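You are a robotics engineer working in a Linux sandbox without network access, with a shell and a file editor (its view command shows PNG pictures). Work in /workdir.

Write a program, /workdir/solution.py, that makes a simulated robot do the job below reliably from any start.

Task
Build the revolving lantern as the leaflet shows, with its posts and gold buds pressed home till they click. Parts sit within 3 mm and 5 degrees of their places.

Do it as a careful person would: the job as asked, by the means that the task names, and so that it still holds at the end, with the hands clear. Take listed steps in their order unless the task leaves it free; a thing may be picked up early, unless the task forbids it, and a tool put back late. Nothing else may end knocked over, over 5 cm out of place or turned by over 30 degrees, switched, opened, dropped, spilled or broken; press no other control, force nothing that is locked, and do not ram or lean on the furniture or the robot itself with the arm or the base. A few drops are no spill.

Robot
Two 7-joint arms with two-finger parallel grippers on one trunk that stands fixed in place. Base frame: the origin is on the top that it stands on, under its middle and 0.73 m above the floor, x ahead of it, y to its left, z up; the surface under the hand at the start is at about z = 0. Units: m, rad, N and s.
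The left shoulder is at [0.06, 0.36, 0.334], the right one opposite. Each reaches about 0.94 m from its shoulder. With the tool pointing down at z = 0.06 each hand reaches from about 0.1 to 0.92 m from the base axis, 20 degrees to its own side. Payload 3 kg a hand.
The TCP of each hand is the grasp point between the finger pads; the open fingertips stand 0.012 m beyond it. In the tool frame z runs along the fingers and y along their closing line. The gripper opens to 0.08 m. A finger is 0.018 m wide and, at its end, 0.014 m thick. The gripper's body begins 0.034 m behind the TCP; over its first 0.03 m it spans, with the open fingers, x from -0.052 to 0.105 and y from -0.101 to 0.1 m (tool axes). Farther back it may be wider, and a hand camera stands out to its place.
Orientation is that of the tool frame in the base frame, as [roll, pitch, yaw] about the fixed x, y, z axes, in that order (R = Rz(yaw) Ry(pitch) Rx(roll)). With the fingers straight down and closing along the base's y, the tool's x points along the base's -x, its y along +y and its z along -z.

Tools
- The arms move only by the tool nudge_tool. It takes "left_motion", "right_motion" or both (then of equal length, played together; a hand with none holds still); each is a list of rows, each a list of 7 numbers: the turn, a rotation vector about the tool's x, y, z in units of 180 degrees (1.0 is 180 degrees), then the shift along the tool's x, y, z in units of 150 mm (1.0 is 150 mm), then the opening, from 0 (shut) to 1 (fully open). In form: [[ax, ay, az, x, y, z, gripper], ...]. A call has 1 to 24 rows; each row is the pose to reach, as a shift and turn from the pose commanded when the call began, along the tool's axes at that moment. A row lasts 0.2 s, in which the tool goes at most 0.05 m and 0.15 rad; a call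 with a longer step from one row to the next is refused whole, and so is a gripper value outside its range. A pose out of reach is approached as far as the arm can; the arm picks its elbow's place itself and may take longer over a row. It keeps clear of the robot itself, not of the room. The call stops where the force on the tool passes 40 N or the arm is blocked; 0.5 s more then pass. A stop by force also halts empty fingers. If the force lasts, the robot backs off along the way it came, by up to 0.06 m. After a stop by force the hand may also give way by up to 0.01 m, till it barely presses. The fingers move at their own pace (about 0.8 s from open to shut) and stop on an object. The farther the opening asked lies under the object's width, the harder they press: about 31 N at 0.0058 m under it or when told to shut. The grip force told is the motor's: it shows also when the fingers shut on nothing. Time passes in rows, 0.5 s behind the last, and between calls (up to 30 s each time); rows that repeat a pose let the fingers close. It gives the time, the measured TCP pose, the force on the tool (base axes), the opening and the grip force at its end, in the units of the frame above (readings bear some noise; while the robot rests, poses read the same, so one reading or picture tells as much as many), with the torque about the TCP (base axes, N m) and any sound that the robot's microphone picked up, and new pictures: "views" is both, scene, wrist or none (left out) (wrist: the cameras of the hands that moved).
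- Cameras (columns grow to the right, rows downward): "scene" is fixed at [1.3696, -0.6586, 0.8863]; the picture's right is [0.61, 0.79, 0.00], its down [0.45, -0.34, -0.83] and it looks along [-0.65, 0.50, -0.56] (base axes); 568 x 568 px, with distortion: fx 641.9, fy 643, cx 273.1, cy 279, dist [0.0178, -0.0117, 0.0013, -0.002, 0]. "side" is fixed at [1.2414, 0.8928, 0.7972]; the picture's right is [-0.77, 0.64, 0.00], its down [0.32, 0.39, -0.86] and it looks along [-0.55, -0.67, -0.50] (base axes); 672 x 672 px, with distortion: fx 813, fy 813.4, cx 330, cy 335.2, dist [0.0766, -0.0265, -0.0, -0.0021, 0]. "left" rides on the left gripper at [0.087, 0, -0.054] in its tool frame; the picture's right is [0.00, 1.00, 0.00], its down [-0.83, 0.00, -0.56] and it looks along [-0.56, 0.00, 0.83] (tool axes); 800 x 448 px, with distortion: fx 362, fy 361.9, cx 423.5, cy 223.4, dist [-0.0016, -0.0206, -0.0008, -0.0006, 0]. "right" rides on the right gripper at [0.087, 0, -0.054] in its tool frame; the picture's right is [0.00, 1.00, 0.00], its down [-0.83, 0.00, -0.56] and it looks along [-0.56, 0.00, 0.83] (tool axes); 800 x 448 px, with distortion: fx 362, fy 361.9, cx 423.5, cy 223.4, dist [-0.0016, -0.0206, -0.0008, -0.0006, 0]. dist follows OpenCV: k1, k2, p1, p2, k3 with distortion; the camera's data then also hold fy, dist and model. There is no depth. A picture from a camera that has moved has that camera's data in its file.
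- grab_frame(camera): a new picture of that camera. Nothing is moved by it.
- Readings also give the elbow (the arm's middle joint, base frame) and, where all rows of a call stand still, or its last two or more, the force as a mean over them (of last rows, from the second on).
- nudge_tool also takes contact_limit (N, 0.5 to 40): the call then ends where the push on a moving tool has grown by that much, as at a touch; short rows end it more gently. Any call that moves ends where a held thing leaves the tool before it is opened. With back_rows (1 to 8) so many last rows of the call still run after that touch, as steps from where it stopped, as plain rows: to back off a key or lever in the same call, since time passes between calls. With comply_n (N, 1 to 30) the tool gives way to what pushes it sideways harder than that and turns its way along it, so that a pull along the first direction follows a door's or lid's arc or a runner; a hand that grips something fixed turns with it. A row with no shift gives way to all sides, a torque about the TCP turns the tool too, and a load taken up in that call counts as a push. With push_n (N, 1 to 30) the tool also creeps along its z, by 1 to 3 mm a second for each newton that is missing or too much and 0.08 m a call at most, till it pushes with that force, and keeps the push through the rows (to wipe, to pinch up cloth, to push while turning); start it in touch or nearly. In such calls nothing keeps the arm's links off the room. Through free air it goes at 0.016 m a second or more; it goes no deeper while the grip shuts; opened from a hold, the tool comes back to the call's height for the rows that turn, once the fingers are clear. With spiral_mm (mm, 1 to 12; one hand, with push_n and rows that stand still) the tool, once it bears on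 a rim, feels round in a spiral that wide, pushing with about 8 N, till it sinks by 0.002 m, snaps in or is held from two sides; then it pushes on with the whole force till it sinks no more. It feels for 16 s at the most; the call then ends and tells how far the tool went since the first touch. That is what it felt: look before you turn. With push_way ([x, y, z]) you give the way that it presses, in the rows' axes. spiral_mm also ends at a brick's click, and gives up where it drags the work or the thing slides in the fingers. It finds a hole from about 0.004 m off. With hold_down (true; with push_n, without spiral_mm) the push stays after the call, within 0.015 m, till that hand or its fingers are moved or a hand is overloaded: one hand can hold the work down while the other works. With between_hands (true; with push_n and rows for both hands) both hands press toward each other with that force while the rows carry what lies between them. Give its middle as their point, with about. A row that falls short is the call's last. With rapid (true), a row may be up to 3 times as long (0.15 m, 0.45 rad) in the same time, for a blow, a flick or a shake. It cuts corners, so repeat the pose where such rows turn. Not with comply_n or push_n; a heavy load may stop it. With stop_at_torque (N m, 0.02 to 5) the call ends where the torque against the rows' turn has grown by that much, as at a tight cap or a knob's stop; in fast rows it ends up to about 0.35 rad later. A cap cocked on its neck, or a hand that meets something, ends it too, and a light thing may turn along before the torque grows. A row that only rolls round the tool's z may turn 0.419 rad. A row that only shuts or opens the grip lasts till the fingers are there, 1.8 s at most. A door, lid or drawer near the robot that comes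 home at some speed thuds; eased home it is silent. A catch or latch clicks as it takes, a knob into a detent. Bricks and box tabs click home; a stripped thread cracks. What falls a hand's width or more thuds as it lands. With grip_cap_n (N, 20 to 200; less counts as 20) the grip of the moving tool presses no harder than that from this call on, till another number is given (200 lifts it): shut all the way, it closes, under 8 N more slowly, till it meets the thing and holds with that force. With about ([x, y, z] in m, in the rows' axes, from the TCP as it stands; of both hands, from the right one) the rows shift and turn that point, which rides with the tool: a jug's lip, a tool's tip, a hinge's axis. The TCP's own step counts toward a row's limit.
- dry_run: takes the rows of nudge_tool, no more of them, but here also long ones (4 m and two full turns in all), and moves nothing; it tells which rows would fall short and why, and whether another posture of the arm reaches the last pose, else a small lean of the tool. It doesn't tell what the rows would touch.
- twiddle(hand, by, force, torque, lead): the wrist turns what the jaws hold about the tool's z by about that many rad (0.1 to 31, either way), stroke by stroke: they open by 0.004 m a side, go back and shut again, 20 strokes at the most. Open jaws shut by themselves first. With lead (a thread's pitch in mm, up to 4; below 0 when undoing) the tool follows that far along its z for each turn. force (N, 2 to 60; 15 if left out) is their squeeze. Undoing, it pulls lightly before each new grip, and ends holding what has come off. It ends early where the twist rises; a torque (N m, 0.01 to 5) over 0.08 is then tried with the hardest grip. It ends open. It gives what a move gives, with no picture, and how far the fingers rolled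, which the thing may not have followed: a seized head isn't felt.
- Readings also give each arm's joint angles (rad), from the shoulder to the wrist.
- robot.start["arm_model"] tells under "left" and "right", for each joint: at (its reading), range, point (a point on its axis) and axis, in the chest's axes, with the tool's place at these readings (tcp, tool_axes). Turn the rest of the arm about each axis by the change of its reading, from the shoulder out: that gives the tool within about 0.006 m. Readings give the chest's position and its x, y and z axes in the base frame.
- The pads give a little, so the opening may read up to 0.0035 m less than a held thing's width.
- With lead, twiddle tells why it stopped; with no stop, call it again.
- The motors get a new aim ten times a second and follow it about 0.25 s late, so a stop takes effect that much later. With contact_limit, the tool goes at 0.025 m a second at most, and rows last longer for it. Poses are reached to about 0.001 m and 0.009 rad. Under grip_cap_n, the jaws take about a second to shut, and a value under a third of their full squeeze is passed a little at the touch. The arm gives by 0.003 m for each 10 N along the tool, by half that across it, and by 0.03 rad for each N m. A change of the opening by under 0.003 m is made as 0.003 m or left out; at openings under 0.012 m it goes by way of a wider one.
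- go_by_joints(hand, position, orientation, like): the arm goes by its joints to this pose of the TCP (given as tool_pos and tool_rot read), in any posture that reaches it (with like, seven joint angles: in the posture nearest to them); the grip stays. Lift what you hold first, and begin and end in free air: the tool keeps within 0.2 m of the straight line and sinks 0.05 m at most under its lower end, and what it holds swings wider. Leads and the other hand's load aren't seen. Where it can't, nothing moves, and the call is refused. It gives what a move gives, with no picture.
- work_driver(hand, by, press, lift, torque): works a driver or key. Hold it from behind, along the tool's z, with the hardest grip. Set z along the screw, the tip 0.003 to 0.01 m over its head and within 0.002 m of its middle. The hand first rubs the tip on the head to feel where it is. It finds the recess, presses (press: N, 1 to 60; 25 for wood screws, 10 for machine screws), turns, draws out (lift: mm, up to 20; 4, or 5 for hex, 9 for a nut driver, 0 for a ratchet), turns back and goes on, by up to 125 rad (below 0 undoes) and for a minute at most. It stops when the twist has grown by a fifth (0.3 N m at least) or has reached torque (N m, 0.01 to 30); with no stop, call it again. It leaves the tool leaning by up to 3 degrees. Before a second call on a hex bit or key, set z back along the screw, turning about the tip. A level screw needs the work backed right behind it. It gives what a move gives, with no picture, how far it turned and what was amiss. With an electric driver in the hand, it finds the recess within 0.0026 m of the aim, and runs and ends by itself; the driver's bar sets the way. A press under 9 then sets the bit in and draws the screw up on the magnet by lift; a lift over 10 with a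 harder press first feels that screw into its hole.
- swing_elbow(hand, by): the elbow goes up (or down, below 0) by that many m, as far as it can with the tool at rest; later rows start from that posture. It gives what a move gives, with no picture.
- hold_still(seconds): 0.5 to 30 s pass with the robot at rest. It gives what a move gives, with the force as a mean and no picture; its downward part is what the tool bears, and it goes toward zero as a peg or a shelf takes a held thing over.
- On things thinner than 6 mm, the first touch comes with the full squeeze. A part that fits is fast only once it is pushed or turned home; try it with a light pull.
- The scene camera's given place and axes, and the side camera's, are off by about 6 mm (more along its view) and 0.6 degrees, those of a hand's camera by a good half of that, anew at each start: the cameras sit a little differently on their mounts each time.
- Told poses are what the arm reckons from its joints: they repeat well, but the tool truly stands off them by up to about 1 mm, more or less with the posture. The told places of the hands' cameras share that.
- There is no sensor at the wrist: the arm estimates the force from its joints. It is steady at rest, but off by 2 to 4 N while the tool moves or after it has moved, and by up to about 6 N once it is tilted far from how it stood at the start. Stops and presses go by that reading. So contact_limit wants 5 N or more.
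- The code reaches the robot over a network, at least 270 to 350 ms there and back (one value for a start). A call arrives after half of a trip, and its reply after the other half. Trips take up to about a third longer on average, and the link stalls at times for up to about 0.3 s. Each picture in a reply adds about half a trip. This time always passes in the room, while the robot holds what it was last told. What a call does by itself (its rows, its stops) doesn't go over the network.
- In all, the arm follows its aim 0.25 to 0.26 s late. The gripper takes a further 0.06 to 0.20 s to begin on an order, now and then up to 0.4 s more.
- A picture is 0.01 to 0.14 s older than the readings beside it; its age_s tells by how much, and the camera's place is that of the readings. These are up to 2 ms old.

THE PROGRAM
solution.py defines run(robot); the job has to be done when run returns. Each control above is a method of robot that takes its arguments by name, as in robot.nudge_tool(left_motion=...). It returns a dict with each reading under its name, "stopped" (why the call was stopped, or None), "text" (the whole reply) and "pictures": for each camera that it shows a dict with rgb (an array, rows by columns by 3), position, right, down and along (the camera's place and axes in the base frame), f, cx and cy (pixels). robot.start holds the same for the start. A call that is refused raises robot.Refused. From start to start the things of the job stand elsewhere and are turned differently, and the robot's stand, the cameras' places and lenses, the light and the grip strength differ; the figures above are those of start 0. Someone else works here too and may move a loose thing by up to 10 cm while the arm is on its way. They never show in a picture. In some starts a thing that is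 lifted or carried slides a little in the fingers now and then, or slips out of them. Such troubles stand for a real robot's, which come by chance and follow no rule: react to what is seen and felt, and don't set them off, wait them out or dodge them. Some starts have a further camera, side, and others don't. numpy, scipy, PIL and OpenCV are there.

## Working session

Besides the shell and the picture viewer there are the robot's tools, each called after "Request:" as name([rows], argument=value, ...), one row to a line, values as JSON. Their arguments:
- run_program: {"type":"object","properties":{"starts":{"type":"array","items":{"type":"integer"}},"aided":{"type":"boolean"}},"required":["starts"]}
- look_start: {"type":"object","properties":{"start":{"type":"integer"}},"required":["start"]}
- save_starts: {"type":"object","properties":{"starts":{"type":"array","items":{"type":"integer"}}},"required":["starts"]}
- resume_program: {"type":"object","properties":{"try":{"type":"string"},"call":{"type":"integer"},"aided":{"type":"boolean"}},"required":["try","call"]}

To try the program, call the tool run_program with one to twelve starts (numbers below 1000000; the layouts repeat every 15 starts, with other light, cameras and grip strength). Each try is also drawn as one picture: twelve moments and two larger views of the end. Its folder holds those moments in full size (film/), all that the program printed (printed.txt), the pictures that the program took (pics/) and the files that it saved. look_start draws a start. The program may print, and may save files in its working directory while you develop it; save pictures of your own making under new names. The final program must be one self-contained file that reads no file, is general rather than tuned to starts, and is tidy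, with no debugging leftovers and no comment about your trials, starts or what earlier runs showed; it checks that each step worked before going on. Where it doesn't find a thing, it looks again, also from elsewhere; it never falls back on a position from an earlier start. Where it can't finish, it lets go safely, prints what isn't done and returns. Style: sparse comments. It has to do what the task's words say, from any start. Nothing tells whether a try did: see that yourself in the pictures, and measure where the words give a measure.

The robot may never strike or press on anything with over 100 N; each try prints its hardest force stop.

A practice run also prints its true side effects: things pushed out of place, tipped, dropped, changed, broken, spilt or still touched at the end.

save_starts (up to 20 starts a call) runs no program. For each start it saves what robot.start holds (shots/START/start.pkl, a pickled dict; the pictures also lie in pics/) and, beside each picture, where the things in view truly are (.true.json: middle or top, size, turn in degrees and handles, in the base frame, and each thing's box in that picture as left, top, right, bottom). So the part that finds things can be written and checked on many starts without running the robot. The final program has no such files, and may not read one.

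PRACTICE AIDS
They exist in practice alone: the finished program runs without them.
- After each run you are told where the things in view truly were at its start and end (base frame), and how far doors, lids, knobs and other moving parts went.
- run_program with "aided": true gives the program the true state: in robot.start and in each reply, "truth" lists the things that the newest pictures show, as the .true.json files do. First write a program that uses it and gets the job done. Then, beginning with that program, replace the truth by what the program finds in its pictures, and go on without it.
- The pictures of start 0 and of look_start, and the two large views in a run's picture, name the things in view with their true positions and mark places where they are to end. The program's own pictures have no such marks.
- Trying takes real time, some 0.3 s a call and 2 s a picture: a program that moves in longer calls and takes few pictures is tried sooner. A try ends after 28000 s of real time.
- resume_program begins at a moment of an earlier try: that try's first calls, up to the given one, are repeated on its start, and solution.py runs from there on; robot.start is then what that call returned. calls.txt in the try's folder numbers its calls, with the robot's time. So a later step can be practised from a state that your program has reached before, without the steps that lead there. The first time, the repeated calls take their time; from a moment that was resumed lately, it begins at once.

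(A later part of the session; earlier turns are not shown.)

```bash
cd /workdir && cat dev/src/h_arm.py dev/src/c_shapes.py
```

```text
# ---------------------------------------------------------------- the arms

FLOOR = 0.11  # fast moves stay above any part that may have been moved


class Link:
    """The robot's controls, with the newest readings and whether a click was heard."""

    def __init__(self, robot):
        self.robot, self.readings, self.clicked = robot, robot.start, False

    def call(self, control, **arguments):
        try:
            self.readings = getattr(self.robot, control)(**arguments)
        except self.robot.Refused as refusal:
            raise NoWay(f'{control} was refused: {refusal}') from None
        self.clicked |= bool(re.search('heard:.*(snap|click)', self.readings['text']))
        return self.readings


class Arm:
    """One arm, with the pose and opening that it was last told.

    load is the part that it holds, in the tool's frame; grasp and width are its pose and width as gripped."""

    def __init__(self, link, side):
        start = link.readings
        self.link, self.side, self.sign = link, side, 1 if side == 'left' else -1
        chest = pose(start['chest position'], np.array(start['chest axes']).T)
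        self.model = Kinematics(start['arm_model'][side], chest)
        self.aim, self.opening = self.tool, 0.08
        self.load = self.grasp = self.width = None
        self.camera = Camera(start['pictures'][side], self.tool)
        self.told_mount = self.camera.mount

    def read(self, name):
        return self.link.readings[f'{self.side}_{name}']

    @property
    def tool(self):
        return pose(self.read('tool_pos'), Rotation.from_euler('xyz', self.read('tool_rot')).as_matrix())

    @property
    def joints(self):
        return np.array(self.read('joint angles'))

    @property
    def empty(self):
        return self.read('opening') < 0.0015

    @property
    def held(self):
        return Part(self.load.kind, self.aim @ self.load.pose)

    @property
    def body(self):
        boxes = np.r_[HAND_BOXES, finger_boxes(self.read('opening'))]
        return Thing(Shape([brick(PLAIN, *b) for b in boxes], spacing=0.015, skin=0.02), self.tool)

    def row(self, turn=(0, 0, 0), shift=(0, 0, 0)):
        return np.r_[np.divide(turn, np.pi), np.divide(shift, 0.15), min(self.opening / 0.08, 1)].tolist()

    def view(self, picture, blockers):
        tool = pose(self.read('tool_pos'), Camera(picture, np.eye(4)).mount @ inv(self.told_mount))
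        return View(self.camera, picture['rgb'], tool, self.read('opening'), blockers)

    def check_load(self):
        if self.load and self.read('opening') < max(self.width - 0.004, 0.0015):
            self.width = self.read('opening')
            raise Trouble(f'the {self.load.kind.name} has slipped' + ' out' * self.empty)

    def slide(self, target, step=0.012, limit=None, rest=0):
        """Moves in a straight line; with a limit, only till it touches. Tells whether it got there."""
        start, move = self.aim, inv(self.aim) @ target
        turn, shift = rotvec(move), at(move)
        count = int(np.clip(np.ceil(max(np.linalg.norm(shift) / step, np.linalg.norm(turn) / 0.1)), 1, 24 - rest))
        shares = np.minimum(np.arange(1, count + rest + 1) / count, 1)
        options = {'contact_limit': limit} if limit else {}
        reply = self.link.call('nudge_tool', **{self.side + '_motion': [self.row(s * turn, s * shift) for s in shares]},
                               **options)
        self.aim = target
        if reply['stopped']:
            share = carry(inv(start), at(self.tool)) @ shift / max(shift @ shift, 1e-12)
            on_line = start @ pose(share * shift, rot(np.clip(share, 0, 1) * turn))
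            self.aim = on_line if limit else self.tool
        self.check_load()
        if reply['stopped'] and not limit:
            raise Trouble(f'the {self.side} arm was stopped: {reply["stopped"]}')
        return not reply['stopped']

    def descend(self, target):
        """Comes to the target from above, so that friction leaves the joints as it will on the way further down."""
        if at(self.aim)[2] < at(target)[2] + 0.008:
            self.slide(shifted(target, Z * 0.01))
        if not self.slide(target, step=0.004, limit=10) and at(self.tool)[2] > at(target)[2] + 0.002:
            self.slide(shifted(self.aim, Z * 0.03))
            raise Trouble(f'the {self.load.kind.name} touched too early')

    def grip(self, opening):
        self.opening = opening
        self.link.call('nudge_tool', **{self.side + '_motion': [self.row()]})

    def jump(self, target, q):
        reply = self.link.call('go_by_joints', hand=self.side, position=at(target).tolist(),
                               orientation=[float(angle) for angle in roll_pitch_yaw(target)], like=q.tolist())
        self.aim = self.tool if reply['stopped'] else target
        self.check_load()
        if reply['stopped']:
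            raise Trouble(f'the {self.side} arm was stopped: {reply["stopped"]}')

    def straight(self, room, start, end, q):
        """Whether the straight move between two poses is clear, begun in the posture q."""
        move = inv(start) @ end
        tools = np.array([start @ pose(s * at(move), rot(s * rotvec(move))) for s in np.linspace(0.1, 1, 10)])
        least = min(room.passage(self, start), room.passage(self, end), 0.015) - 0.001
        if any(room.passage(self, tool) < least for tool in tools):
            return False
        line, good = self.model.inverse(tools[4:], [q] * 6, relax=False)
        return good.all() and room.arm(self.model, line) > 0.004

    def routes(self, room, target):
        """Yields clear ways to the target: a pose to rise to, and the poses and postures of a joint move from there."""
        for _, _, q in self.model.postures([target], self.joints):
            for level in np.arange(min(at(self.aim)[2], at(target)[2]), 0.55, 0.025):
                over = [shifted(T, Z * max(level - at(T)[2], 0)) for T in (self.aim, target)]
                if min(room.passage(self, T, FLOOR) for T in over) < 0.02:
                    continue
                start, first = self.model.gate(self.aim, self.joints, level) or (over[0], self.joints)
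                end, last = self.model.gate(target, q, level) or (None, q)
                line = np.linspace(first, last, 25)
                tools = self.model.forward(line)[0]
                if (end is not None and room.arm(self.model, line) > 0.015 and room.arm(self.model, q) > 0.004
                        and all(room.passage(self, T, FLOOR) > 0.02 for T in tools)
                        and (gap(at(start), at(self.aim)) < 0.01 or self.straight(room, self.aim, start, self.joints))
                        and (gap(at(end), at(target)) < 0.01 or self.straight(room, target, end, q))):
                    step = 24 // min(int(np.abs(last - first)[:6].max() / 1.1) + 1, 4)
                    yield start, [(tools[k], line[k]) for k in range(step, 24, step)] + [(end, last)]

    def cross(self, room, target):
        """Gets near the target by the joints; where the robot refuses one way, by another."""
        for skip in (0, 2, 5):
            start, legs = next(itertools.islice(self.routes(room, target), skip, None), (None, None))
            if not legs:
                break
            if not np.allclose(self.aim, start, atol=1e-3):
                self.slide(start, step=0.03)
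            with suppress(NoWay):
                for tool, q in legs:
                    self.jump(tool, q)
                return
        raise NoWay(f'the {self.side} arm has no clear way')

    def travel(self, room, target):
        near = np.linalg.norm(at(target) - at(self.aim)) < 0.15 and angle_between(self.aim, target) < 0.6
        if not (near and self.straight(room, self.aim, target, self.joints)):
            self.cross(room, target)
        if not np.allclose(self.aim, target, atol=2e-4):
            self.slide(target)


# ---------------------------------------------------------------- shapes

TABLE, RED, MAROON, PINK, YELLOW, GOLD, WOOD, WHITE, GREEN, DARK, PLAIN = range(-1, 10)


class Solid:
    """A convex body of one colour, made of stacked polygons."""

    def __init__(self, colour, rings):
        self.colour, self.rings = colour, rings
        ahead = np.roll(rings, -1, 1)
        sides = unit(np.cross(ahead[:-1] - rings[:-1], rings[1:] - rings[:-1]))
        cap = np.broadcast_to(Z, rings[:1].shape)
        faces = np.r_[-cap, sides, cap]
        self.normals = np.r_[[-Z, Z], sides.reshape(-1, 3)]
        self.offsets = (self.normals * np.r_[rings[[0, -1], 0], rings[:-1].reshape(-1, 3)]).sum(1)
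        # Each edge: its two ends and the normals of its two faces.
        self.edges = np.r_[np.stack([rings, ahead, faces[:-1], faces[1:]], 2),
                           np.stack([rings[:-1], rings[1:], np.roll(sides, 1, 1), sides], 2)].reshape(-1, 4, 3)


def brick(colour, centre, half):
    return Solid(colour, np.array([[centre + half * (i, j, k) for i, j in CORNERS[::-1]] for k in (-1, 1)]))


def block(colour, x, y, z):
    return brick(colour, *box(x, y, z))


def rod(colour, profile, centre=(0, 0), sides=20):
    """A round body from (radius, height) pairs in mm."""
    angle = np.linspace(0, 2 * np.pi, sides, endpoint=False)
    circle = np.c_[np.cos(angle), np.sin(angle)] * (1 + (np.pi / sides) ** 2 / 4)
    return Solid(colour, np.array([np.c_[centre + r * circle, np.full(sides, z)] for r, z in profile]) / 1000)


class Shape:
    """Solids joined into one part, with points along their edges and over their skin."""

    def __init__(self, solids, spacing=0.004, skin=0.008):
        self.solids = solids
        self.colours = np.array([s.colour for s in solids])
        self.normals = np.concatenate([s.normals for s in solids])
        self.offsets = np.concatenate([s.offsets for s in solids])
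        self.first = np.cumsum([0] + [len(s.offsets) for s in solids[:-1]])
        spans = np.array([(s.rings.min((0, 1)), s.rings.max((0, 1))) for s in solids])
        self.boxes = np.stack([spans.mean(1), (spans[:, 1] - spans[:, 0]) / 2], 1)
        low, high = spans[:, 0].min(0), spans[:, 1].max(0)
        self.middle, self.radius = (low + high) / 2, np.linalg.norm(high - low) / 2

        edges = np.concatenate([s.edges for s in solids])
        owner = np.repeat(np.arange(len(solids)), [len(s.edges) for s in solids])
        run = edges[:, 1] - edges[:, 0]
        count = np.ceil(np.linalg.norm(run, axis=1) / spacing).astype(int)
        index = np.repeat(np.arange(len(edges)), count)
        share = np.concatenate([(np.arange(n) + 0.5) / n for n in count])
        self.points = edges[index, 0] + share[:, None] * run[index]
        self.runs, self.faces, self.owner = (run / count[:, None])[index], edges[index, 2:], owner[index]

        grid = np.stack(np.meshgrid(*[np.linspace(a, b, int((b - a) / skin) + 2) for a, b in zip(low, high)]), -1)
        grid = grid.reshape(-1, 3)
        depth = np.maximum.reduceat(grid @ self.normals.T - self.offsets, self.first, 1).min(1)
        cloud = np.r_[edges[:, 0], self.points, grid[(depth < 1e-4) & (depth > -skin)]]
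        self.cloud = cloud[np.unique(np.round(cloud / spacing), axis=0, return_index=True)[1]]

    def cast(self, origin, rays):
        """Distance along each ray to the first solid that it meets, and that solid's number."""
        slope = rays @ self.normals.T
        reach = (self.offsets - self.normals @ origin) / np.where(slope == 0, 1e-12, slope)
        enter = np.maximum.reduceat(np.where(slope < 0, reach, -np.inf), self.first, 1)
        leave = np.minimum.reduceat(np.where(slope >= 0, reach, np.inf), self.first, 1)
        enter[(enter > leave) | (enter < 0)] = np.inf
        return enter.min(1), enter.argmin(1)


class Thing:
    """A shape at a place."""

    def __init__(self, shape, place):
        self.shape, self.pose = shape, place

    def moved(self, move):
        return Thing(self.shape, move @ self.pose)

    @property
    def middle(self):
        return carry(self.pose, self.shape.middle)

    @property
    def cloud(self):
        return carry(self.pose, self.shape.cloud)

    @property
    def bottom(self):
        return self.cloud[:, 2].min()


def screen_shape(colour):
    return Shape([block(colour, 54.5, 0.4, (9, 131))] + [block(WOOD, 54.5, 2, z) for z in ((0, 9), (131, 140))]
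                 + [block(WOOD, x, 2, (0, 140)) for x in ((-63.5, -54.5), (54.5, 63.5))])


# The kit, in mm. Each part's origin is the middle of its underside; the base's and the tray's, of their top.
TRAY_TOP, BASE_TOP, PITCH = 0.012, 0.040, 0.068
BASE = Shape([block(RED, 85, 85, (-0.2, 0)), block(PLAIN, 85, 85, (-20, -0.2)), rod(PLAIN, [(22, 0), (22, 8)])]
             + [block(DARK, (x - 5.4, x + 5.4), (y - 5.4, y + 5.4), (-1, 0.03)) for x, y in CORNERS * 68],
             spacing=0.003)
POST = Shape([block(MAROON, sorted((2.75 * x, 8 * x)), sorted((2.75 * y, 8 * y)), (14, 154)) for x, y in CORNERS]
             + [block(WOOD, 5, 5, (0, 14)), block(MAROON, 4, 4, (14, 154)),
                rod(WOOD, [(3.5, 154), (3.5, 171), (2, 176)], sides=12)])
YELLOW_SCREEN, PINK_SCREEN = screen_shape(YELLOW), screen_shape(PINK)
LAMP = Shape([rod(WHITE, [(18, 0), (18, 24), (8, 27)]), rod(GOLD, [(8, 27), (8, 66), (4.5, 78)], sides=16),
              rod(PLAIN, [(2, 78), (2, 112)], sides=8)])
DRUM = Shape([rod(GOLD, [(45.5, 83), (45.5, 86)]), rod(PLAIN, [(46, 0), (46, 83)], sides=32),
              rod(GREEN, [(46.05, 2), (46.05, 8.5)], sides=32), rod(GREEN, [(46.05, 74), (46.05, 81)], sides=32),
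              rod(PLAIN, [(8, 86), (8, 105)], sides=12)], spacing=0.006)
FRAME_BARS = [(82, span) for span in ((-82, -54), 7, (54, 82))]
FRAME = Shape([block(colour, *spans, z) for colour, z in ((RED, (7.8, 8)), (PLAIN, (0, 7.8)))
               for bar in FRAME_BARS for spans in (bar, bar[::-1])]
              + [rod(PLAIN, [(4.4, 7), (4.4, 8.03)], c, sides=12) for c in CORNERS * 68]
              + [rod(GOLD, [(10.5, 8), (10.5, 32), (9, 34)])])
BUD = Shape([rod(GOLD, [(9.5, 0), (11, 1.5), (11, 14), (8, 22), (0.7, 30)], sides=16)], spacing=0.002, skin=0.005)
TRAY = Shape([block(WOOD, 160, 430, (-12, 0)), block(WOOD, (-160, -152), 430, (0, 8))], spacing=0.006, skin=1)
LEAFLET = Shape([block(WHITE, (-1, 0), 210, (0, 30)), block(WHITE, (-1, 0), 210, (30, 297))], spacing=0.008, skin=0.012)
COUNTER = Shape([block(PLAIN, 300, (0, 50), (0, 85)), block(PLAIN, 300, (50, 150), (0, 170))], spacing=0.015, skin=0.015)
POST_RACK = Shape([block(WOOD, 15, 28, (-2, 14))])
SCREEN_RACK = Shape([block(WOOD, span, 28, (-4, 20)) for span in ((-50, -32), (32, 50))])
```

```bash
cd /workdir && cat dev/src/i_job.py
```

```text
# ---------------------------------------------------------------- the job

ATTEMPTS = 8
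PECKS = 0.0013 * np.array([0 * X, 0 * X, X, -X, Y, -Y, *(1.4 * (x * X + y * Y) for x, y in CORNERS)])
SEARCH_ORDER = [FRAMES, DRUMS, POSTS, YELLOWS, PINKS, LAMPS, BUDS]


def gaze(point, height, yaw, pitch, roll=0):
    """The tool pose at a height from which its camera faces a point; angles in degrees."""
    tool = hand_pose(Z * height, yaw * DEG, pitch * DEG, roll * DEG)
    eye, sight = carry(tool, (0.087, 0, -0.054)), tool[:3, :3] @ (-0.5, 0, 0.866)
    return shifted(tool, point - eye - sight * (point[2] - eye[2]) / sight[2])


class Job:
    def __init__(self, robot):
        self.link, self.scene = Link(robot), Scene()
        self.arms = [Arm(self.link, side) for side in ('left', 'right')]
        self.plan, self.failed = None, []   # the move in hand, and those that went wrong in this step
        self.clue = None                    # where a part went missing

    # -------- moving and looking

    def other(self, arm):
        return self.arms[arm is self.arms[0]]

    def room(self, arm):
        return Room(self.scene, self.scene.things() + [self.other(arm).body])

    def park(self, arm):
        arm.travel(self.room(arm), hand_pose((0.42, arm.sign * 0.56, 0.38)))

    def go(self, arm, target):
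        """Travels to a pose, with the other arm out of the way."""
        other = self.other(arm)
        reach = min(other.sign * (at(other.aim) - carry(target, -d * Z))[1] for d in (0, 0.25))
        if reach < 0.24:
            self.park(other)
        arm.travel(self.room(arm), target)

    def watch(self, arm, target):
        """Places the other hand where it sees the lantern while this one works at the target."""
        other = self.other(arm)
        post = gaze(at(self.scene.base) + Z * 0.11, 0.29, -other.sign * 118, -20)
        beyond = max(other.sign * (carry(T, -d * Z) - at(post))[1] for d in (0, 0.25) for T in (target, arm.aim))
        post = shifted(post, Y * other.sign * max(beyond + 0.245, 0))
        if gap(at(post), at(other.aim)) > 0.04 or angle_between(post, other.aim) > 0.1:
            other.travel(self.room(other), post)

    def look(self, *arms):
        reply = self.link.call('nudge_tool', **{arm.side + '_motion': [arm.row()] for arm in arms}, views='wrist')
        for arm in arms:
            arm.check_load()
        return [arm.view(reply['pictures'][arm.side], [self.other(arm).body]) for arm in arms]

    def visit(self, arm, poses):
        """Yields views from those of the poses to which there is a way."""
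        for tool in poses:
            try:
                self.go(arm, tool)
            except NoWay:
                continue
            yield from self.look(arm)

    def tour(self, arm, poses):
        arm.grip(0.08)
        return list(self.visit(arm, poses))

    def sweep(self, yaw, pitch, x, ys):
        return [view for arm in self.arms for view in self.tour(
            arm, [hand_pose((x, arm.sign * y + 0.02, 0.33), -arm.sign * yaw * DEG, pitch * DEG) for y in ys])]

    # -------- finding

    def survey(self):
        """Looks over the table, calibrates both cameras on the base, and finds everything."""
        views = self.sweep(0, 30, 0.51, (0.08, 0.28, 0.48))
        base = self.scene.find_base(views)
        if base is None:
            views += self.sweep(180, 12, 0.5, (0.08, 0.28, 0.48))
            base = self.scene.find_base(views)
        if base is None:
            raise Trouble('the base is not to be seen')
        bases = []
        for arm in self.arms[::-1]:
            turns = [(0, 5, 0), (45, 10, 20), (90, 30, -10), (135, 10, -20), (180, 25, 0)]
            poses = [gaze(at(base), 0.26, -arm.sign * yaw, pitch, -arm.sign * roll) for yaw, pitch, roll in turns]
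            poses += [hand_pose((0.45, arm.sign * y + 0.04, 0.31), -arm.sign * np.pi, 12 * DEG) for y in (0.24, 0.46)]
            views += self.tour(arm, poses)
            own = [view for view in views if view.camera is arm.camera]
            balance(arm.camera, own, base)
            place, share = calibrate(arm.camera, own, base, ())
            if share < 0.5:
                raise Trouble(f'the {arm.side} camera does not make out the base')
            bases.append(place)
        self.scene.find_furniture(views, bases[0])
        self.scene.gather(SEARCH_ORDER, views, self.scene.bounds())
        if any(self.scene.missing(kind) for kind in STEPS):
            self.search(SEARCH_ORDER)

    def search(self, kinds):
        """Looks for missing parts: round the place where one was last, then all over the table."""
        scene, clue, views = self.scene, self.clue, []
        self.clue = None
        if clue is not None:
            arm = self.arms[int(clue[1] < 0)]
            spot = np.r_[clue[:2], 0.03]
            views = self.tour(arm, [gaze(spot, 0.31, -arm.sign * yaw, 15) for yaw in (-60, 0, 60, 120, 180)])
            low, high = scene.bounds()
            scene.gather(kinds, views, (np.maximum(low, clue[:2] - 0.2), np.minimum(high, clue[:2] + 0.2)))
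        for yaw, pitch, x in ((0, 30, 0.56), (180, 20, 0.48), (90, 25, 0.42)):
            if any(scene.missing(kind) for kind in kinds):
                views += self.sweep(yaw, pitch, x, (0.06, 0.2, 0.34, 0.48))
                scene.gather(kinds, views, scene.bounds())

    def lose(self, part, why):
        self.clue = part.middle
        if part in self.scene.loose:
            self.scene.loose.remove(part)
        raise Trouble(f'the {part.kind.name} {why}')

    def track_part(self, part, views):
        others = self.scene.things(part)
        move, share = refit([part], views, others, part.kind.nearby)
        newest = outlines([part.moved(move)], views[-1:], others)
        newest_share = support(newest)
        if sum(line.length.sum() for line in newest) > 120:
            share = min(share, newest_share)
        if share < 0.7 * part.kind.least:
            self.lose(part, 'is not where it was')
        part.pose = self.scene.settled(part.kind, move @ part.pose)

    def track_load(self, arm, views):
        """Measures how the load has slid and swivelled along the pads; gives its pose in the views."""
        tool, slip = views[0].tool, arm.load.pose @ inv(arm.grasp)
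        expected = tool @ pose(at(slip) * (1, 0, 1), rot(rotvec(slip) * Y)) @ arm.grasp
        best = 0.15
        for sag in (0, 0.008):
            held = Thing(arm.load.shape, shifted(expected, -Z * sag))
            move, share = refit([held], views, self.scene.things(), (1, 0.4, 1.5, 0.3, 0.8, 0.4), tool)
            if share > best:
                best, arm.load.pose = share + 0.08, inv(tool) @ move @ held.pose
        return tool @ arm.load.pose

    def track_lantern(self, views, others, seat):
        """Measures where the lantern stands, and makes the views agree with it round the seat."""
        scene = self.scene
        others = others + scene.fixed + scene.loose
        move, share = refit(scene.lantern, views, others, (2, 2, 0.3, 0.02, 0.02, 1), scene.base)
        if share < 0.25:
            scene.find_lantern(views, others)
            raise Trouble('the lantern is not where it was')
        scene.move_lantern(move)
        firm = [thing for thing in scene.lantern if thing.shape in (BASE, POST)]
        for view in views:
            register(view, firm, others + scene.lantern[len(firm):], scene.base @ seat)

    # -------- handling

    def approach(self, plan):
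        """Looks at the part from beside and from over it; gives the tool's pose for the grip."""
        arm, part, grip, room = plan.arm, plan.part, plan.grip, self.room(plan.arm)
        asides = (shifted(plan.pick @ pose((0, y, -0.09)), Z * z) for z in np.arange(0, 0.4, 0.03) for y in (0.07, -0.07))
        asides = [tool for tool in asides if room.passage(arm, tool) > 0.022][:4]
        views, pick = list(itertools.islice(self.visit(arm, asides), 1)), plan.pick
        for hover in (False, True) if views else (True,):
            if hover:
                self.go(arm, pick @ HOVER)
                views += self.look(arm)
            self.track_part(part, views)
            pick = part.kind.matched(part.pose, pick @ inv(grip.pose)) @ grip.pose
        if Room(self.scene, self.scene.things(part)).hand(pick, grip.opening).min() < 0.0005:
            raise Trouble(f'there is no room round the {part.kind.name}')
        return pick

    def take(self, plan):
        """Grips a part, lifts it and sees how it sits in the fingers."""
        arm, part, grip = plan.arm, plan.part, plan.grip
        self.plan = plan
        arm.grip(grip.opening)
        pick = plan.pick = self.approach(plan)
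        arm.slide(pick @ pose(-0.035 * Z))
        arm.slide(pick, step=0.005, limit=8)
        if np.linalg.norm(at(arm.tool) - at(pick)) > 0.003:
            arm.slide(pick @ HOVER)
            raise Trouble(f'the fingers met something at the {part.kind.name}')
        arm.grasp = pose(at(inv(arm.tool) @ pick) * (1, 0, 1)) @ inv(grip.pose)
        arm.grip(0)
        if not max(grip.width - 0.009, 0.0015) < arm.read('opening') < grip.width + 0.004:
            arm.grip(grip.opening)
            arm.slide(pick @ HOVER)
            self.lose(part, 'was not caught')
        self.scene.loose.remove(part)
        arm.load, arm.width = Part(part.kind, arm.grasp), arm.read('opening')
        arm.slide(shifted(pick, Z * 0.06), step=0.008)
        self.track_load(arm, self.look(arm))

    def let_go(self, arm):
        """Opens the fingers; gives the part as it was left."""
        part = Part(arm.load.kind, arm.tool @ arm.load.pose)
        arm.load = None
        self.scene.loose.append(part)
        arm.grip(self.plan.grip.opening)
        return part

    def set_down(self, arm, tool):
        """Rests the load where it would be with the tool at this pose, had it not slipped."""
        kind, grip = arm.load.kind, self.plan.grip
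        goal = tool @ inv(grip.pose)
        tool = shifted(tool, Z * (goal - tool @ arm.load.pose)[2, 3])
        self.go(arm, shifted(tool, Z * 0.04))
        if tilt_of(goal) < 5 * DEG:
            seen = self.track_load(arm, self.look(arm))
            true = kind.matched(goal, seen) @ inv(seen) @ arm.aim
            if self.room(arm).hand(true, grip.opening).min() > 0.001:
                tool = true
        heights = []
        for peck in [*PECKS[1:], None] if kind.rack else PECKS[:1]:
            peck = PECKS[1 + np.argmin(heights)] if peck is None else peck
            arm.slide(shifted(tool, peck + Z * 0.035))
            arm.slide(shifted(tool, peck - Z * 0.01), step=0.002, limit=6)
            heights.append(at(arm.tool)[2] - at(tool)[2])
            if heights[-1] < 0.005:
                break
        part = self.let_go(arm)
        part.pose = self.scene.settled(kind, part.pose)
        arm.slide(arm.aim @ HOVER)

    def shift(self, plan):
        """Moves a part to another resting place."""
        self.take(plan)
        self.set_down(plan.arm, plan.place)

    def line_up(self, arm, seat):
        """Brings the load over its seat, by both cameras; gives the aim at which it would be seated."""
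        kind = arm.load.kind
        for attempt in range(5):
            views = self.look(arm, self.other(arm))
            self.track_lantern(views, [arm.held], seat)
            seen = self.track_load(arm, views)
            goal = kind.matched(self.scene.base @ seat, seen)
            if attempt == 0 or angle_between(goal, seen) > 0.8 * DEG:
                tool = goal @ inv(seen) @ arm.aim
            else:
                tool = shifted(arm.aim, at(goal) - at(seen))
                if np.linalg.norm((at(goal) + Z * kind.lead - at(seen)) * (1, 1, 0.3)) < 0.0007:
                    break
            arm.descend(shifted(tool, Z * kind.lead))
        return tool

    def enter(self, arm, tool):
        """Lowers the load, slowly where it may touch; tells whether it has found its way in."""
        kind = arm.load.kind
        stages = [(kind.lead - 0.036, 0.002), (0.008, 0.005)] if kind.lead > 0.05 else []
        for height, step in stages + [(0.002 if kind.clicks else -0.005, 0.002)]:
            if not arm.slide(shifted(tool, Z * height), step, limit=7):
                break
        return at(arm.tool)[2] - at(tool)[2] < kind.entered

    def press_home(self, arm, tool):
        """Presses till it clicks. The arm gives away from its shoulder, so the aim leans toward that."""
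        way = -Z - 0.2 * unit((at(tool) - arm.model.points[0]) * (1, 1, 0))
        for depth in (0.009, 0.016):
            if not self.link.clicked:
                arm.slide(shifted(tool, way * depth), step=0.003, limit=36, rest=2)
                arm.slide(shifted(tool, Z * (at(arm.tool) - at(tool))[2]), step=0.005)
        return self.link.clicked

    def insert(self, plan, seat):
        """Takes a part, puts it in its seat and checks that it sits there."""
        arm, kind, scene = plan.arm, plan.part.kind, self.scene
        self.take(plan)
        self.watch(arm, plan.place)
        self.go(arm, shifted(plan.place, Z * (kind.lead + 0.012)))
        self.link.clicked = False
        for peck in PECKS:
            tool = shifted(self.line_up(arm, seat), peck)
            if peck.any():
                arm.descend(shifted(tool, Z * kind.lead))
            entered = self.enter(arm, tool)
            if (self.link.clicked or entered and self.press_home(arm, tool)) if kind.clicks else entered:
                break
            arm.slide(shifted(tool, Z * (kind.lead + 0.01)), step=0.008)
        else:
            raise Trouble(f'the {kind.name} does not go in')
        part = self.let_go(arm)
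        if kind.clicks:
            scene.build_in(part, seat)
        arm.slide(shifted(arm.aim, Z * 0.06))
        if not kind.clicks:
            self.check_seated(arm, part, seat)
            scene.build_in(part, seat)

    def check_seated(self, arm, part, seat):
        kind, scene = part.kind, self.scene
        views = self.look(arm, self.other(arm))
        self.track_lantern(views, [], seat)
        goal = Thing(kind.shape, kind.matched(scene.base @ seat, part.pose))
        move, share = refit([goal], views, scene.things(part), (0.7, 0.7, 1.5, 1, 1, 1))
        part.pose = move @ goal.pose
        if share < 0.5 * kind.least:
            self.lose(part, 'is not in its place')
        if np.linalg.norm(part.middle - goal.middle) > 0.003 or angle_between(goal.pose, part.pose) > 5 * DEG:
            raise Trouble(f'the {kind.name} does not sit right')

    def put_back(self, arm):
        if arm.load.kind is POSTS and arm.width < 0.011:  # it has slid down and hangs by its peg
            grip = self.plan.grip.pose
            arm.load.pose = arm.grasp = inv(shifted(grip, Z * (0.174 - at(grip)[2])))
        self.set_down(arm, self.plan.pick)

    def put_below(self, arm):
        for _ in range(5):
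            if not arm.slide(shifted(arm.aim, -Z * 0.1), step=0.005, limit=6):
                break
        part = self.let_go(arm)
        arm.slide(shifted(arm.aim, Z * 0.06))
        self.lose(part, 'had to be let go')

    def free_hands(self):
        """After a trouble: puts down what is held, or notes where it was lost."""
        for arm, put in itertools.product(self.arms, (self.put_back, self.put_below)):
            try:
                if arm.load and not arm.empty:
                    put(arm)
            except Trouble as trouble:
                print(f'On putting it down: {trouble}.')
            if arm.load and arm.empty:
                self.clue, arm.load = arm.held.middle, None

    # -------- planning

    def planner(self, part, grips, goals, things):
        return Planner(Room(self.scene, things), self.arms, part.kind, grips, goals, self.failed)

    def onward(self, part, seats, things):
        """Gives a function that plans a part's next move among things: into a seat if it stands, else upright."""
        kind, scene = part.kind, self.scene
        spots = scene.stations(things) + [upright(spot) for spot in scene.free_spots(part, kind.footing)[:3]]
        inserter = self.planner(part, kind.grips, [scene.base @ seat for seat in seats], things)
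        stander = self.planner(part, kind.side_grips, spots, things)
        return lambda there, margin=0.0015: (inserter if there.stands else stander).plan(there, margin)

    def plan_shift(self, part, later):
        """A way to stand a part up, or to bring it to a spot from which there is a way on, now or later."""
        kind, things = part.kind, self.scene.things(part)
        if part.stands:
            grips, stances, radius, ways = kind.grips, [pose()], kind.footing, [later]
        else:
            now = self.onward(part, [], things)
            plan = now(part)
            if plan:
                return plan
            stances = resting(kind.shape, 0, [tilt_of(part.pose) / DEG], COMPASS)
            grips, radius, ways = [*kind.side_grips, *rough_grips(part)], kind.shape.radius, [later, now]
        mover = self.planner(part, grips, [], things)
        mover.narrow_down(part)
        for spot in self.scene.free_spots(part, radius) if mover.grips else ():
            places = [shifted(stance, spot) for stance in stances]
            mover.aim_at([place for place in places if any(way(Part(kind, place), 0.004) for way in ways)])
            plan = mover.plan(part)
            if plan:
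                return plan

    def persist(self, kind, step):
        """Repeats a step for a kind of part till it reports that it is done."""
        self.failed = []
        for _ in range(ATTEMPTS):
            self.plan = None
            try:
                if self.clue is not None or not self.scene.parts(kind):
                    self.search([kind])
                if step():
                    return
            except Trouble as trouble:
                print(f'Trying again: {trouble}.')
                self.failed += [self.plan] if self.plan else []
                self.free_hands()
        raise Trouble(f'the {kind.name} could not be placed')

    def install(self, kind, seat):
        """Puts a part into the seat, or moves one toward that; tells whether the seat is filled."""
        scene, parts = self.scene, self.scene.parts(kind)
        if scene.filled(kind, seat):
            return True
        grips = [*kind.grips, *kind.side_grips]
        plan = cheapest(self.planner(p, grips, [scene.base @ seat], scene.things(p)).plan(p) for p in parts)
        if plan:
            self.insert(plan, seat)
            return True
        ways = [(part, self.onward(part, [seat], scene.things(part))) for part in parts]
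        plan = cheapest(way(part) for part, way in ways if not part.stands)
        plan = plan or next(filter(None, itertools.starmap(self.plan_shift, ways)), None)
        if not plan:
            raise Trouble(f'no {kind.name} is within reach')
        self.shift(plan)

    def make_reachable(self, kind):
        """Moves one part that would be hard to take once the steps before its own are done; tells if there is none."""
        scene, earlier = self.scene, STEPS[:STEPS.index(kind)]
        built = [Thing(k.shape, scene.base @ seat) for k in earlier for seat in k.seats]
        built += [Thing(kind.shape, scene.base @ seat) for seat in kind.seats[:-1]]
        for part in scene.parts(kind):
            later = self.onward(part, kind.seats[-1:], scene.things(part, *(p for p in scene.loose if p.kind in earlier)) + built)
            plan = not later(part, 0.004) and self.plan_shift(part, later)
            if plan:
                self.shift(plan)
                return False
        return True

    def build(self):
        self.survey()
        for kind in (LAMPS, BUDS):
            self.persist(kind, lambda: self.make_reachable(kind))
        for kind in STEPS:
            for seat in kind.seats:
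                self.persist(kind, lambda: self.install(kind, seat))

    def withdraw(self):
        self.free_hands()
        for arm in self.arms:
            try:
                self.park(arm)
            except Trouble as trouble:
                print(f'Could not withdraw: {trouble}.')


def run(robot):
    job = Job(robot)
    try:
        job.build()
        print('The lantern is built.')
    except Trouble as trouble:
        left = [(len(k.seats) - sum(t.shape is k.shape for t in job.scene.lantern), k.name) for k in STEPS]
        print(f'Stopped: {trouble}. Not placed:', ', '.join(f'{n} x {name}' for n, name in left if n))
    job.withdraw()
```

```bash
cd /workdir && cat dev/t17.py dev/dbg.py dev/t18.py dev/t22.py dev/lk.py dev/build.sh; ls /tmp/scene*.pkl; nproc
```

```text
# offline planner test
from t15 import *
class FL:
    def __init__(s,st): s.start=st
def job_of(n):
    sc,V,by,st=scene_of(n); st=pickle.load(open('/workdir/shots/%d/start.pkl'%n,'rb'))
    j=Job(FL(st)); j.scene=sc; return j
def show(p): return 'None' if not p else '%s %.1f pick(%s y%.0f l%.0f) place(y%.0f l%.0f z%.0f)'%(p.arm.side[0],p.cost,np.round(at(p.pick)*1e3)[:2].astype(int),wrap(np.arctan2(-p.pick[0,1],p.pick[1,1]))/DEG,180-tilt_of(p.pick)/DEG,wrap(np.arctan2(-p.place[0,1],p.place[1,1]))/DEG,180-tilt_of(p.place)/DEG,at(p.place)[2]*1e3)
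if __name__=='__main__':
  for n in map(int,sys.argv[1:]):
    j=job_of(n); sc=j.scene; t0=time.time(); print('== layout',n)
    def shift(plan):
        print('  shift',plan.part.kind.name,show(plan),np.round(at(plan.goal)*1e3)); plan.part.pose=sc.settled(plan.part.kind,plan.goal)
    def insert(plan,seat):
        if plan.part.kind in (BUDS,LAMPS): print('  ins',plan.part.kind.name,show(plan))
        sc.loose.remove(plan.part); sc.lantern.append(Thing(plan.part.shape,sc.base@seat))
    j.shift,j.insert=shift,insert; j.survey=lambda:None; j.free_hands=lambda:sys.exit(str([(p.kind.name,np.round(p.middle*1e3).tolist(),np.round(p.pose[:3,2],2).tolist()) for p in sc.loose]))
    try: j.build()
    except (Trouble,SystemExit) as t: print('FAIL',t)
    print('  t %.1f'%(time.time()-t0))


# ---- debug hooks
import time as _t, pickle as _pk
_LOG = open('log.txt', 'w')
_S = {'clock': 0, 'n': 0, 'truth': {}, 'views': 0}
np.set_printoptions(precision=1, suppress=True, linewidth=200)
def log(*a):
    print('%4d %6.1f %5.1f' % (_S['n'], _S['clock'], _t.process_time()), *a, file=_LOG, flush=True)
_call = Link.call
def _c(self, control, **k):
    try:
        r = _call(self, control, **k)
    except Trouble as t:
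        log('   REFUSED', t); raise
    _S['clock'] = r.get('clock', 0); _S['n'] += 1
    if 'truth' in r and r['truth'] and r.get('pictures'): _S['truth'] = r['truth']
    side = k.get('hand') or ('left' if 'left_motion' in k else 'right')
    heard = re.findall('heard:[^\n]*', r['text'])
    if r['stopped'] or heard or 'contact_limit' in k:
        log('     ', control, side, 'lim', k.get('contact_limit'), 'pos', np.array(r[side + '_tool_pos']) * 1e3, 'F', np.array(r[side + '_wrist_force']), 'open', r[side + '_opening'], (r['stopped'] or '')[:130], heard)
    return r
Link.call = _c
_H = {'post': .088, 'lamp': .056, 'drum': .0525, 'screen': .07, 'frame': .017, 'bud': .015, 'base': None}
def terr(name, P):
    key = next(k for k in _H if k in name)
    c = carry(P, Z * _H[key]) if _H[key] else at(P)
    T = [t for t in _S['truth'] if key in t['name']]
    if not T: return ''
    t = min(T, key=lambda t: np.linalg.norm(np.array(t['centre']) - c))
    return 'ERR %s tilt %.1f/%.1f' % ((c - t['centre']) * 1e3, tilt_of(P) / DEG, t.get('tilt', 0))
def _wrap(cls, name, before=None, after=None):
    f = getattr(cls, name)
    def g(self, *a, **k):
        if before: log(name, before(self, *a, **k))
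        try:
            r = f(self, *a, **k)
        except Trouble as t:
            log('  !', name, t); raise
        if after: log(' ', name, '->', after(self, r, *a, **k))
        return r
    setattr(cls, name, g)
def _show(p): return '%s %s cost %.1f pick(%s y%.0f l%.0f) place(%s y%.0f l%.0f)' % (p.part.kind.name, p.arm.side, p.cost, at(p.pick) * 1e3, wrap(np.arctan2(-p.pick[0, 1], p.pick[1, 1])) / DEG, 180 - tilt_of(p.pick) / DEG, at(p.place) * 1e3, wrap(np.arctan2(-p.place[0, 1], p.place[1, 1])) / DEG, 180 - tilt_of(p.place) / DEG)
_refit = refit
def refit(group, views, others, spread, pivot=None):
    r = _refit(group, views, others, spread, pivot)
    _S['fit'] = 'share %.2f moved %s %.1fdeg' % (r[1], (carry(r[0], group[0].middle) - group[0].middle) * 1e3, np.linalg.norm(rotvec(r[0])) / DEG)
    return r
_wrap(Job, 'survey', lambda s: '', lambda s, r: [(p.kind.name, np.round(p.middle * 1e3).astype(int).tolist(), round(tilt_of(p.pose) / DEG)) for p in s.scene.loose])
_wrap(Job, 'search', lambda s, k: [x.name for x in k], lambda s, r, k: [s.scene.missing(x) for x in k])
_wrap(Job, 'insert', lambda s, p, *a: _show(p), lambda s, r, p, *a: _S['fit'])
_wrap(Job, 'shift', lambda s, p: _show(p))
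_wrap(Job, 'park', lambda s, a: a.side)
_wrap(Job, 'track_part', None, lambda s, r, p, v: _S['fit'] + ' ' + terr(p.kind.name, p.pose))
_wrap(Job, 'track_load', None, lambda s, r, a, v, *_: 'slip %s %s open %.1f ' % (at(a.load.pose @ inv(a.grasp)) * 1e3, rotvec(a.load.pose @ inv(a.grasp)) / DEG, a.read('opening') * 1e3) + terr(a.load.kind.name, r) + ' foot %s' % (at(inv(s.scene.base) @ r) * 1e3))
_wrap(Job, 'track_lantern', None, lambda s, r, *a: _S['fit'] + ' ' + terr('base', s.scene.base) + ' yaw %.2f' % (yaw_of(s.scene.base) / DEG))
_wrap(Job, 'free_hands', lambda s: '')
_wrap(Arm, 'cross')
_wrap(Job, 'check_seated', None, lambda s, r, a, p, seat: _S['fit'] + ' off %s ' % (at(inv(s.scene.base @ seat) @ p.pose) * 1e3) + terr(p.kind.name, p.pose))
_look = Job.look
def _l(self, *arms):
    v = _look(self, *arms)
    _S['views'] += 1
    sc = self.scene
    shapes = [TRAY, LEAFLET, COUNTER, POST_RACK, SCREEN_RACK, BASE] + [k.shape for k in STEPS]
    d = dict(views=[(w.camera, w.rgb, w.tool, a.read('opening'), a.side, self.other(a).tool, self.other(a).read('opening')) for w, a in zip(v, arms)],
             table=sc.table, truth=_S['truth'], joints={a.side: a.joints for a in self.arms},
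             loads={a.side: (shapes.index(a.load.shape), a.load.pose) for a in self.arms if a.load},
             **{k: [(shapes.index(t.shape), t.pose) for t in getattr(sc, k)] for k in ('fixed', 'lantern', 'loose')})
    d['views'] = [((c.mount, c.focus, c.centre, c.dist, c.size, c.tray), cv2.imencode('.png', im)[1], *r) for c, im, *r in d['views']]
    _pk.dump(d, open('look%04d.pkl' % _S['n'], 'wb'))
    return v
Job.look = _l
from t17 import *
def why(P,part):
    for g in P.grips:
        a=P.choices(g,part.pose,50); b=[c for goal in P.goals for c in P.choices(g,goal,110)]
        s='grip lean %.0f cost %.1f picks %d places %d'%(180-tilt_of(g.pose)/DEG,g.cost,len(a),len(b))
        for arm in P.arms:
            for ch in (a,b):
                o=arm.model.postures([t for _,t in ch],arm.joints) if ch else []
                s+=' | %s ik %d clear %s %.1f'%(arm.side[0],len(o),np.round(max([P.room.arm(arm.model,q) for _,_,q in o],default=-1)*1e3),P.reach(arm,ch)[0])
        print(s)
def built(n,upto):
    j=job_of(n); sc=j.scene; done=STEPS[:STEPS.index(upto)]
    sc.lantern+=[Thing(k.shape,sc.base@s) for k in done for s in k.seats]; sc.loose=[p for p in sc.loose if p.kind not in done]
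    return j,sc
if __name__=='__main__':
    j,sc=built(14,PINKS)
    for p in sc.parts(PINKS):
        for s in PINKS.seats: print(p.middle*1e3,at(s)); why(j.inserter(p,[s]),p)
    for n in (9,10,11):
        j,sc=built(n,BUDS)
        for p in sc.loose: print(n,p.middle*1e3,p.pose[:3,2],[show(j.inserter(p,[s]).plan(p))[:5] for s in BUDS.seats],show(j.planner(p,BUDS.side_grips,sc.stations()).plan(p)))
    j=job_of(3); sc=j.scene; p=sc.parts(LAMPS)[0]
    why(j.planner(p,LAMPS.side_grips,sc.stations()),p)
    sp=sc.free_spots(p,LAMP.radius); print(sp)
    for t in resting(LAMP,0,[95],(0,90,180)):
        q=Part(LAMPS,shifted(t,sp[0])); print(q.middle,q.pose[:3,2]); why(j.planner(p,LAMPS.side_grips,[q.pose]),q)
from t18 import *
def why2(P,part):
    for g in P.grips:
        a=P.choices(g,part.pose,50); b=[c for goal in P.goals for c in P.choices(g,goal,110)]
        for arm in P.arms:
            for nm,ch in (('pick',a),('place',b)):
                o=arm.model.postures([t for _,t in ch],arm.joints) if ch else []
                for c,n,q in o[:4]:
                    m=arm.model; sp=np.minimum(q-m.low-m.LOW_MARGIN,m.high-m.HIGH_MARGIN-q)
                    ce,ra=m.balls(q); d=cKDTree(P.room.points).query(ce[0])[0]-ra
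                    print('  ',arm.side,nm,n,'cost %.1f'%c,q,'spare %.2f j%d'%(sp.min(),sp.argmin()+1),'clear %.0f ball %d'%(P.room.arm(m,q)*1e3,d.argmin()))
if __name__=='__main__':
  for n in map(int,sys.argv[1:]):
    j,sc=built(n,PINKS); print(n,[ (np.round(at(t.pose)*1e3),round(yaw_of(t.pose)/DEG)) for t in sc.fixed if t.shape is LEAFLET])
    p=sc.parts(PINKS)[0]
    for s in PINKS.seats: print(p.middle*1e3,at(s)); why2(j.planner(p,PINKS.grips,[sc.base@s],sc.things(p)),p)
from off import *
SH=[TRAY, LEAFLET, COUNTER, POST_RACK, SCREEN_RACK, BASE] + [k.shape for k in STEPS]
def body(tool,opening):
    return Thing(Shape([brick(PLAIN, *b) for b in np.r_[HAND_BOXES, finger_boxes(opening)]], spacing=0.015, skin=0.02), tool)
def look(run,n):
    d=pickle.load(open('/workdir/runs/%s/look%04d.pkl'%(run,n),'rb'))
    V=[]
    for c,im,tool,op,side,ot,oo in d['views']:
        cam=Camera.__new__(Camera); cam.mount,cam.focus,cam.centre,cam.dist,cam.size,cam.tray=c
        v=View.__new__(View); v.camera,v.tool,v.blockers,v.rgb,v.fingers,v.side=cam,tool,[body(ot,oo)],cv2.imdecode(im,1),finger_boxes(op),side
        V.append(v)
    sc=Scene(); sc.table=d['table']
    sc.fixed=[Thing(SH[k],p) for k,p in d['fixed']]; sc.lantern=[Thing(SH[k],p) for k,p in d['lantern']]
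    sc.loose=[Part(STEPS[k-6],p) for k,p in d['loose']]; sc.tray=sc.fixed[0] if sc.fixed else None
    held=None
    for s,(k,p) in d['loads'].items():
        for v in V:
            if v.side==s: held=Part(STEPS[k-6],v.tool@p)
    return sc,V,held,d['truth']
def looks(run): return sorted(int(f[-8:-4]) for f in glob.glob('/workdir/runs/%s/look*.pkl'%run))
def tbase(truth):
    P=[t for t in truth if 'base' in t['name']]
    return upright(np.array(P[0]['centre'])+Z*.01,wrap(P[0]['yaw']*DEG,np.pi/2)) if P else None
def save(ims,f='/tmp/o.png',cols=2):
    h=max(i.shape[0] for i in ims); w=max(i.shape[1] for i in ims)
    ims=[np.pad(i,((0,h-i.shape[0]),(0,w-i.shape[1]),(0,0))) for i in ims]
    while len(ims)%cols: ims.append(ims[0]*0)
    cv2.imwrite(f,np.vstack([np.hstack(ims[k:k+cols]) for k in range(0,len(ims),cols)]))
class FakeLink:
    def __init__(s,st): s.readings=dict(st)
def job_at(run,n):
    """A Job in the state of a saved look."""
    d=pickle.load(open('/workdir/runs/%s/look%04d.pkl'%(run,n),'rb'))
    st=pickle.load(open('/workdir/shots/%d/start.pkl'%(int(run.split('start')[1])%15),'rb'))
    class R: start=st
    j=Job(R); sc,V,held,tr=look(run,n); j.scene=sc; j.link.readings=dict(st)
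    for a in j.arms:
        set_arm(j,a,d['joints'][a.side])
    for w in d['views']: j.link.readings[w[4]+'_opening']=w[3]
    for s,(k,p) in d['loads'].items(): j.arms[s=='right'].load=Part(STEPS[k-6],p)
    return j
def set_arm(j,a,q):
    T=a.model.forward(q)[0][0]; r=j.link.readings
    r[a.side+'_joint angles']=q; r[a.side+'_tool_pos']=at(T); r[a.side+'_tool_rot']=roll_pitch_yaw(T); a.aim=T
#!/bin/sh
cd /workdir && cat dev/src/*.py > dev/full.py && cat dev/full.py "$@" > solution.py
/tmp/scene0.pkl
/tmp/scene1.pkl
/tmp/scene10.pkl
/tmp/scene11.pkl
/tmp/scene12.pkl
/tmp/scene13.pkl
/tmp/scene14.pkl
/tmp/scene2.pkl
/tmp/scene3.pkl
/tmp/scene4.pkl
/tmp/scene5.pkl
/tmp/scene6.pkl
/tmp/scene7.pkl
/tmp/scene8.pkl
/tmp/scene9.pkl
2
```

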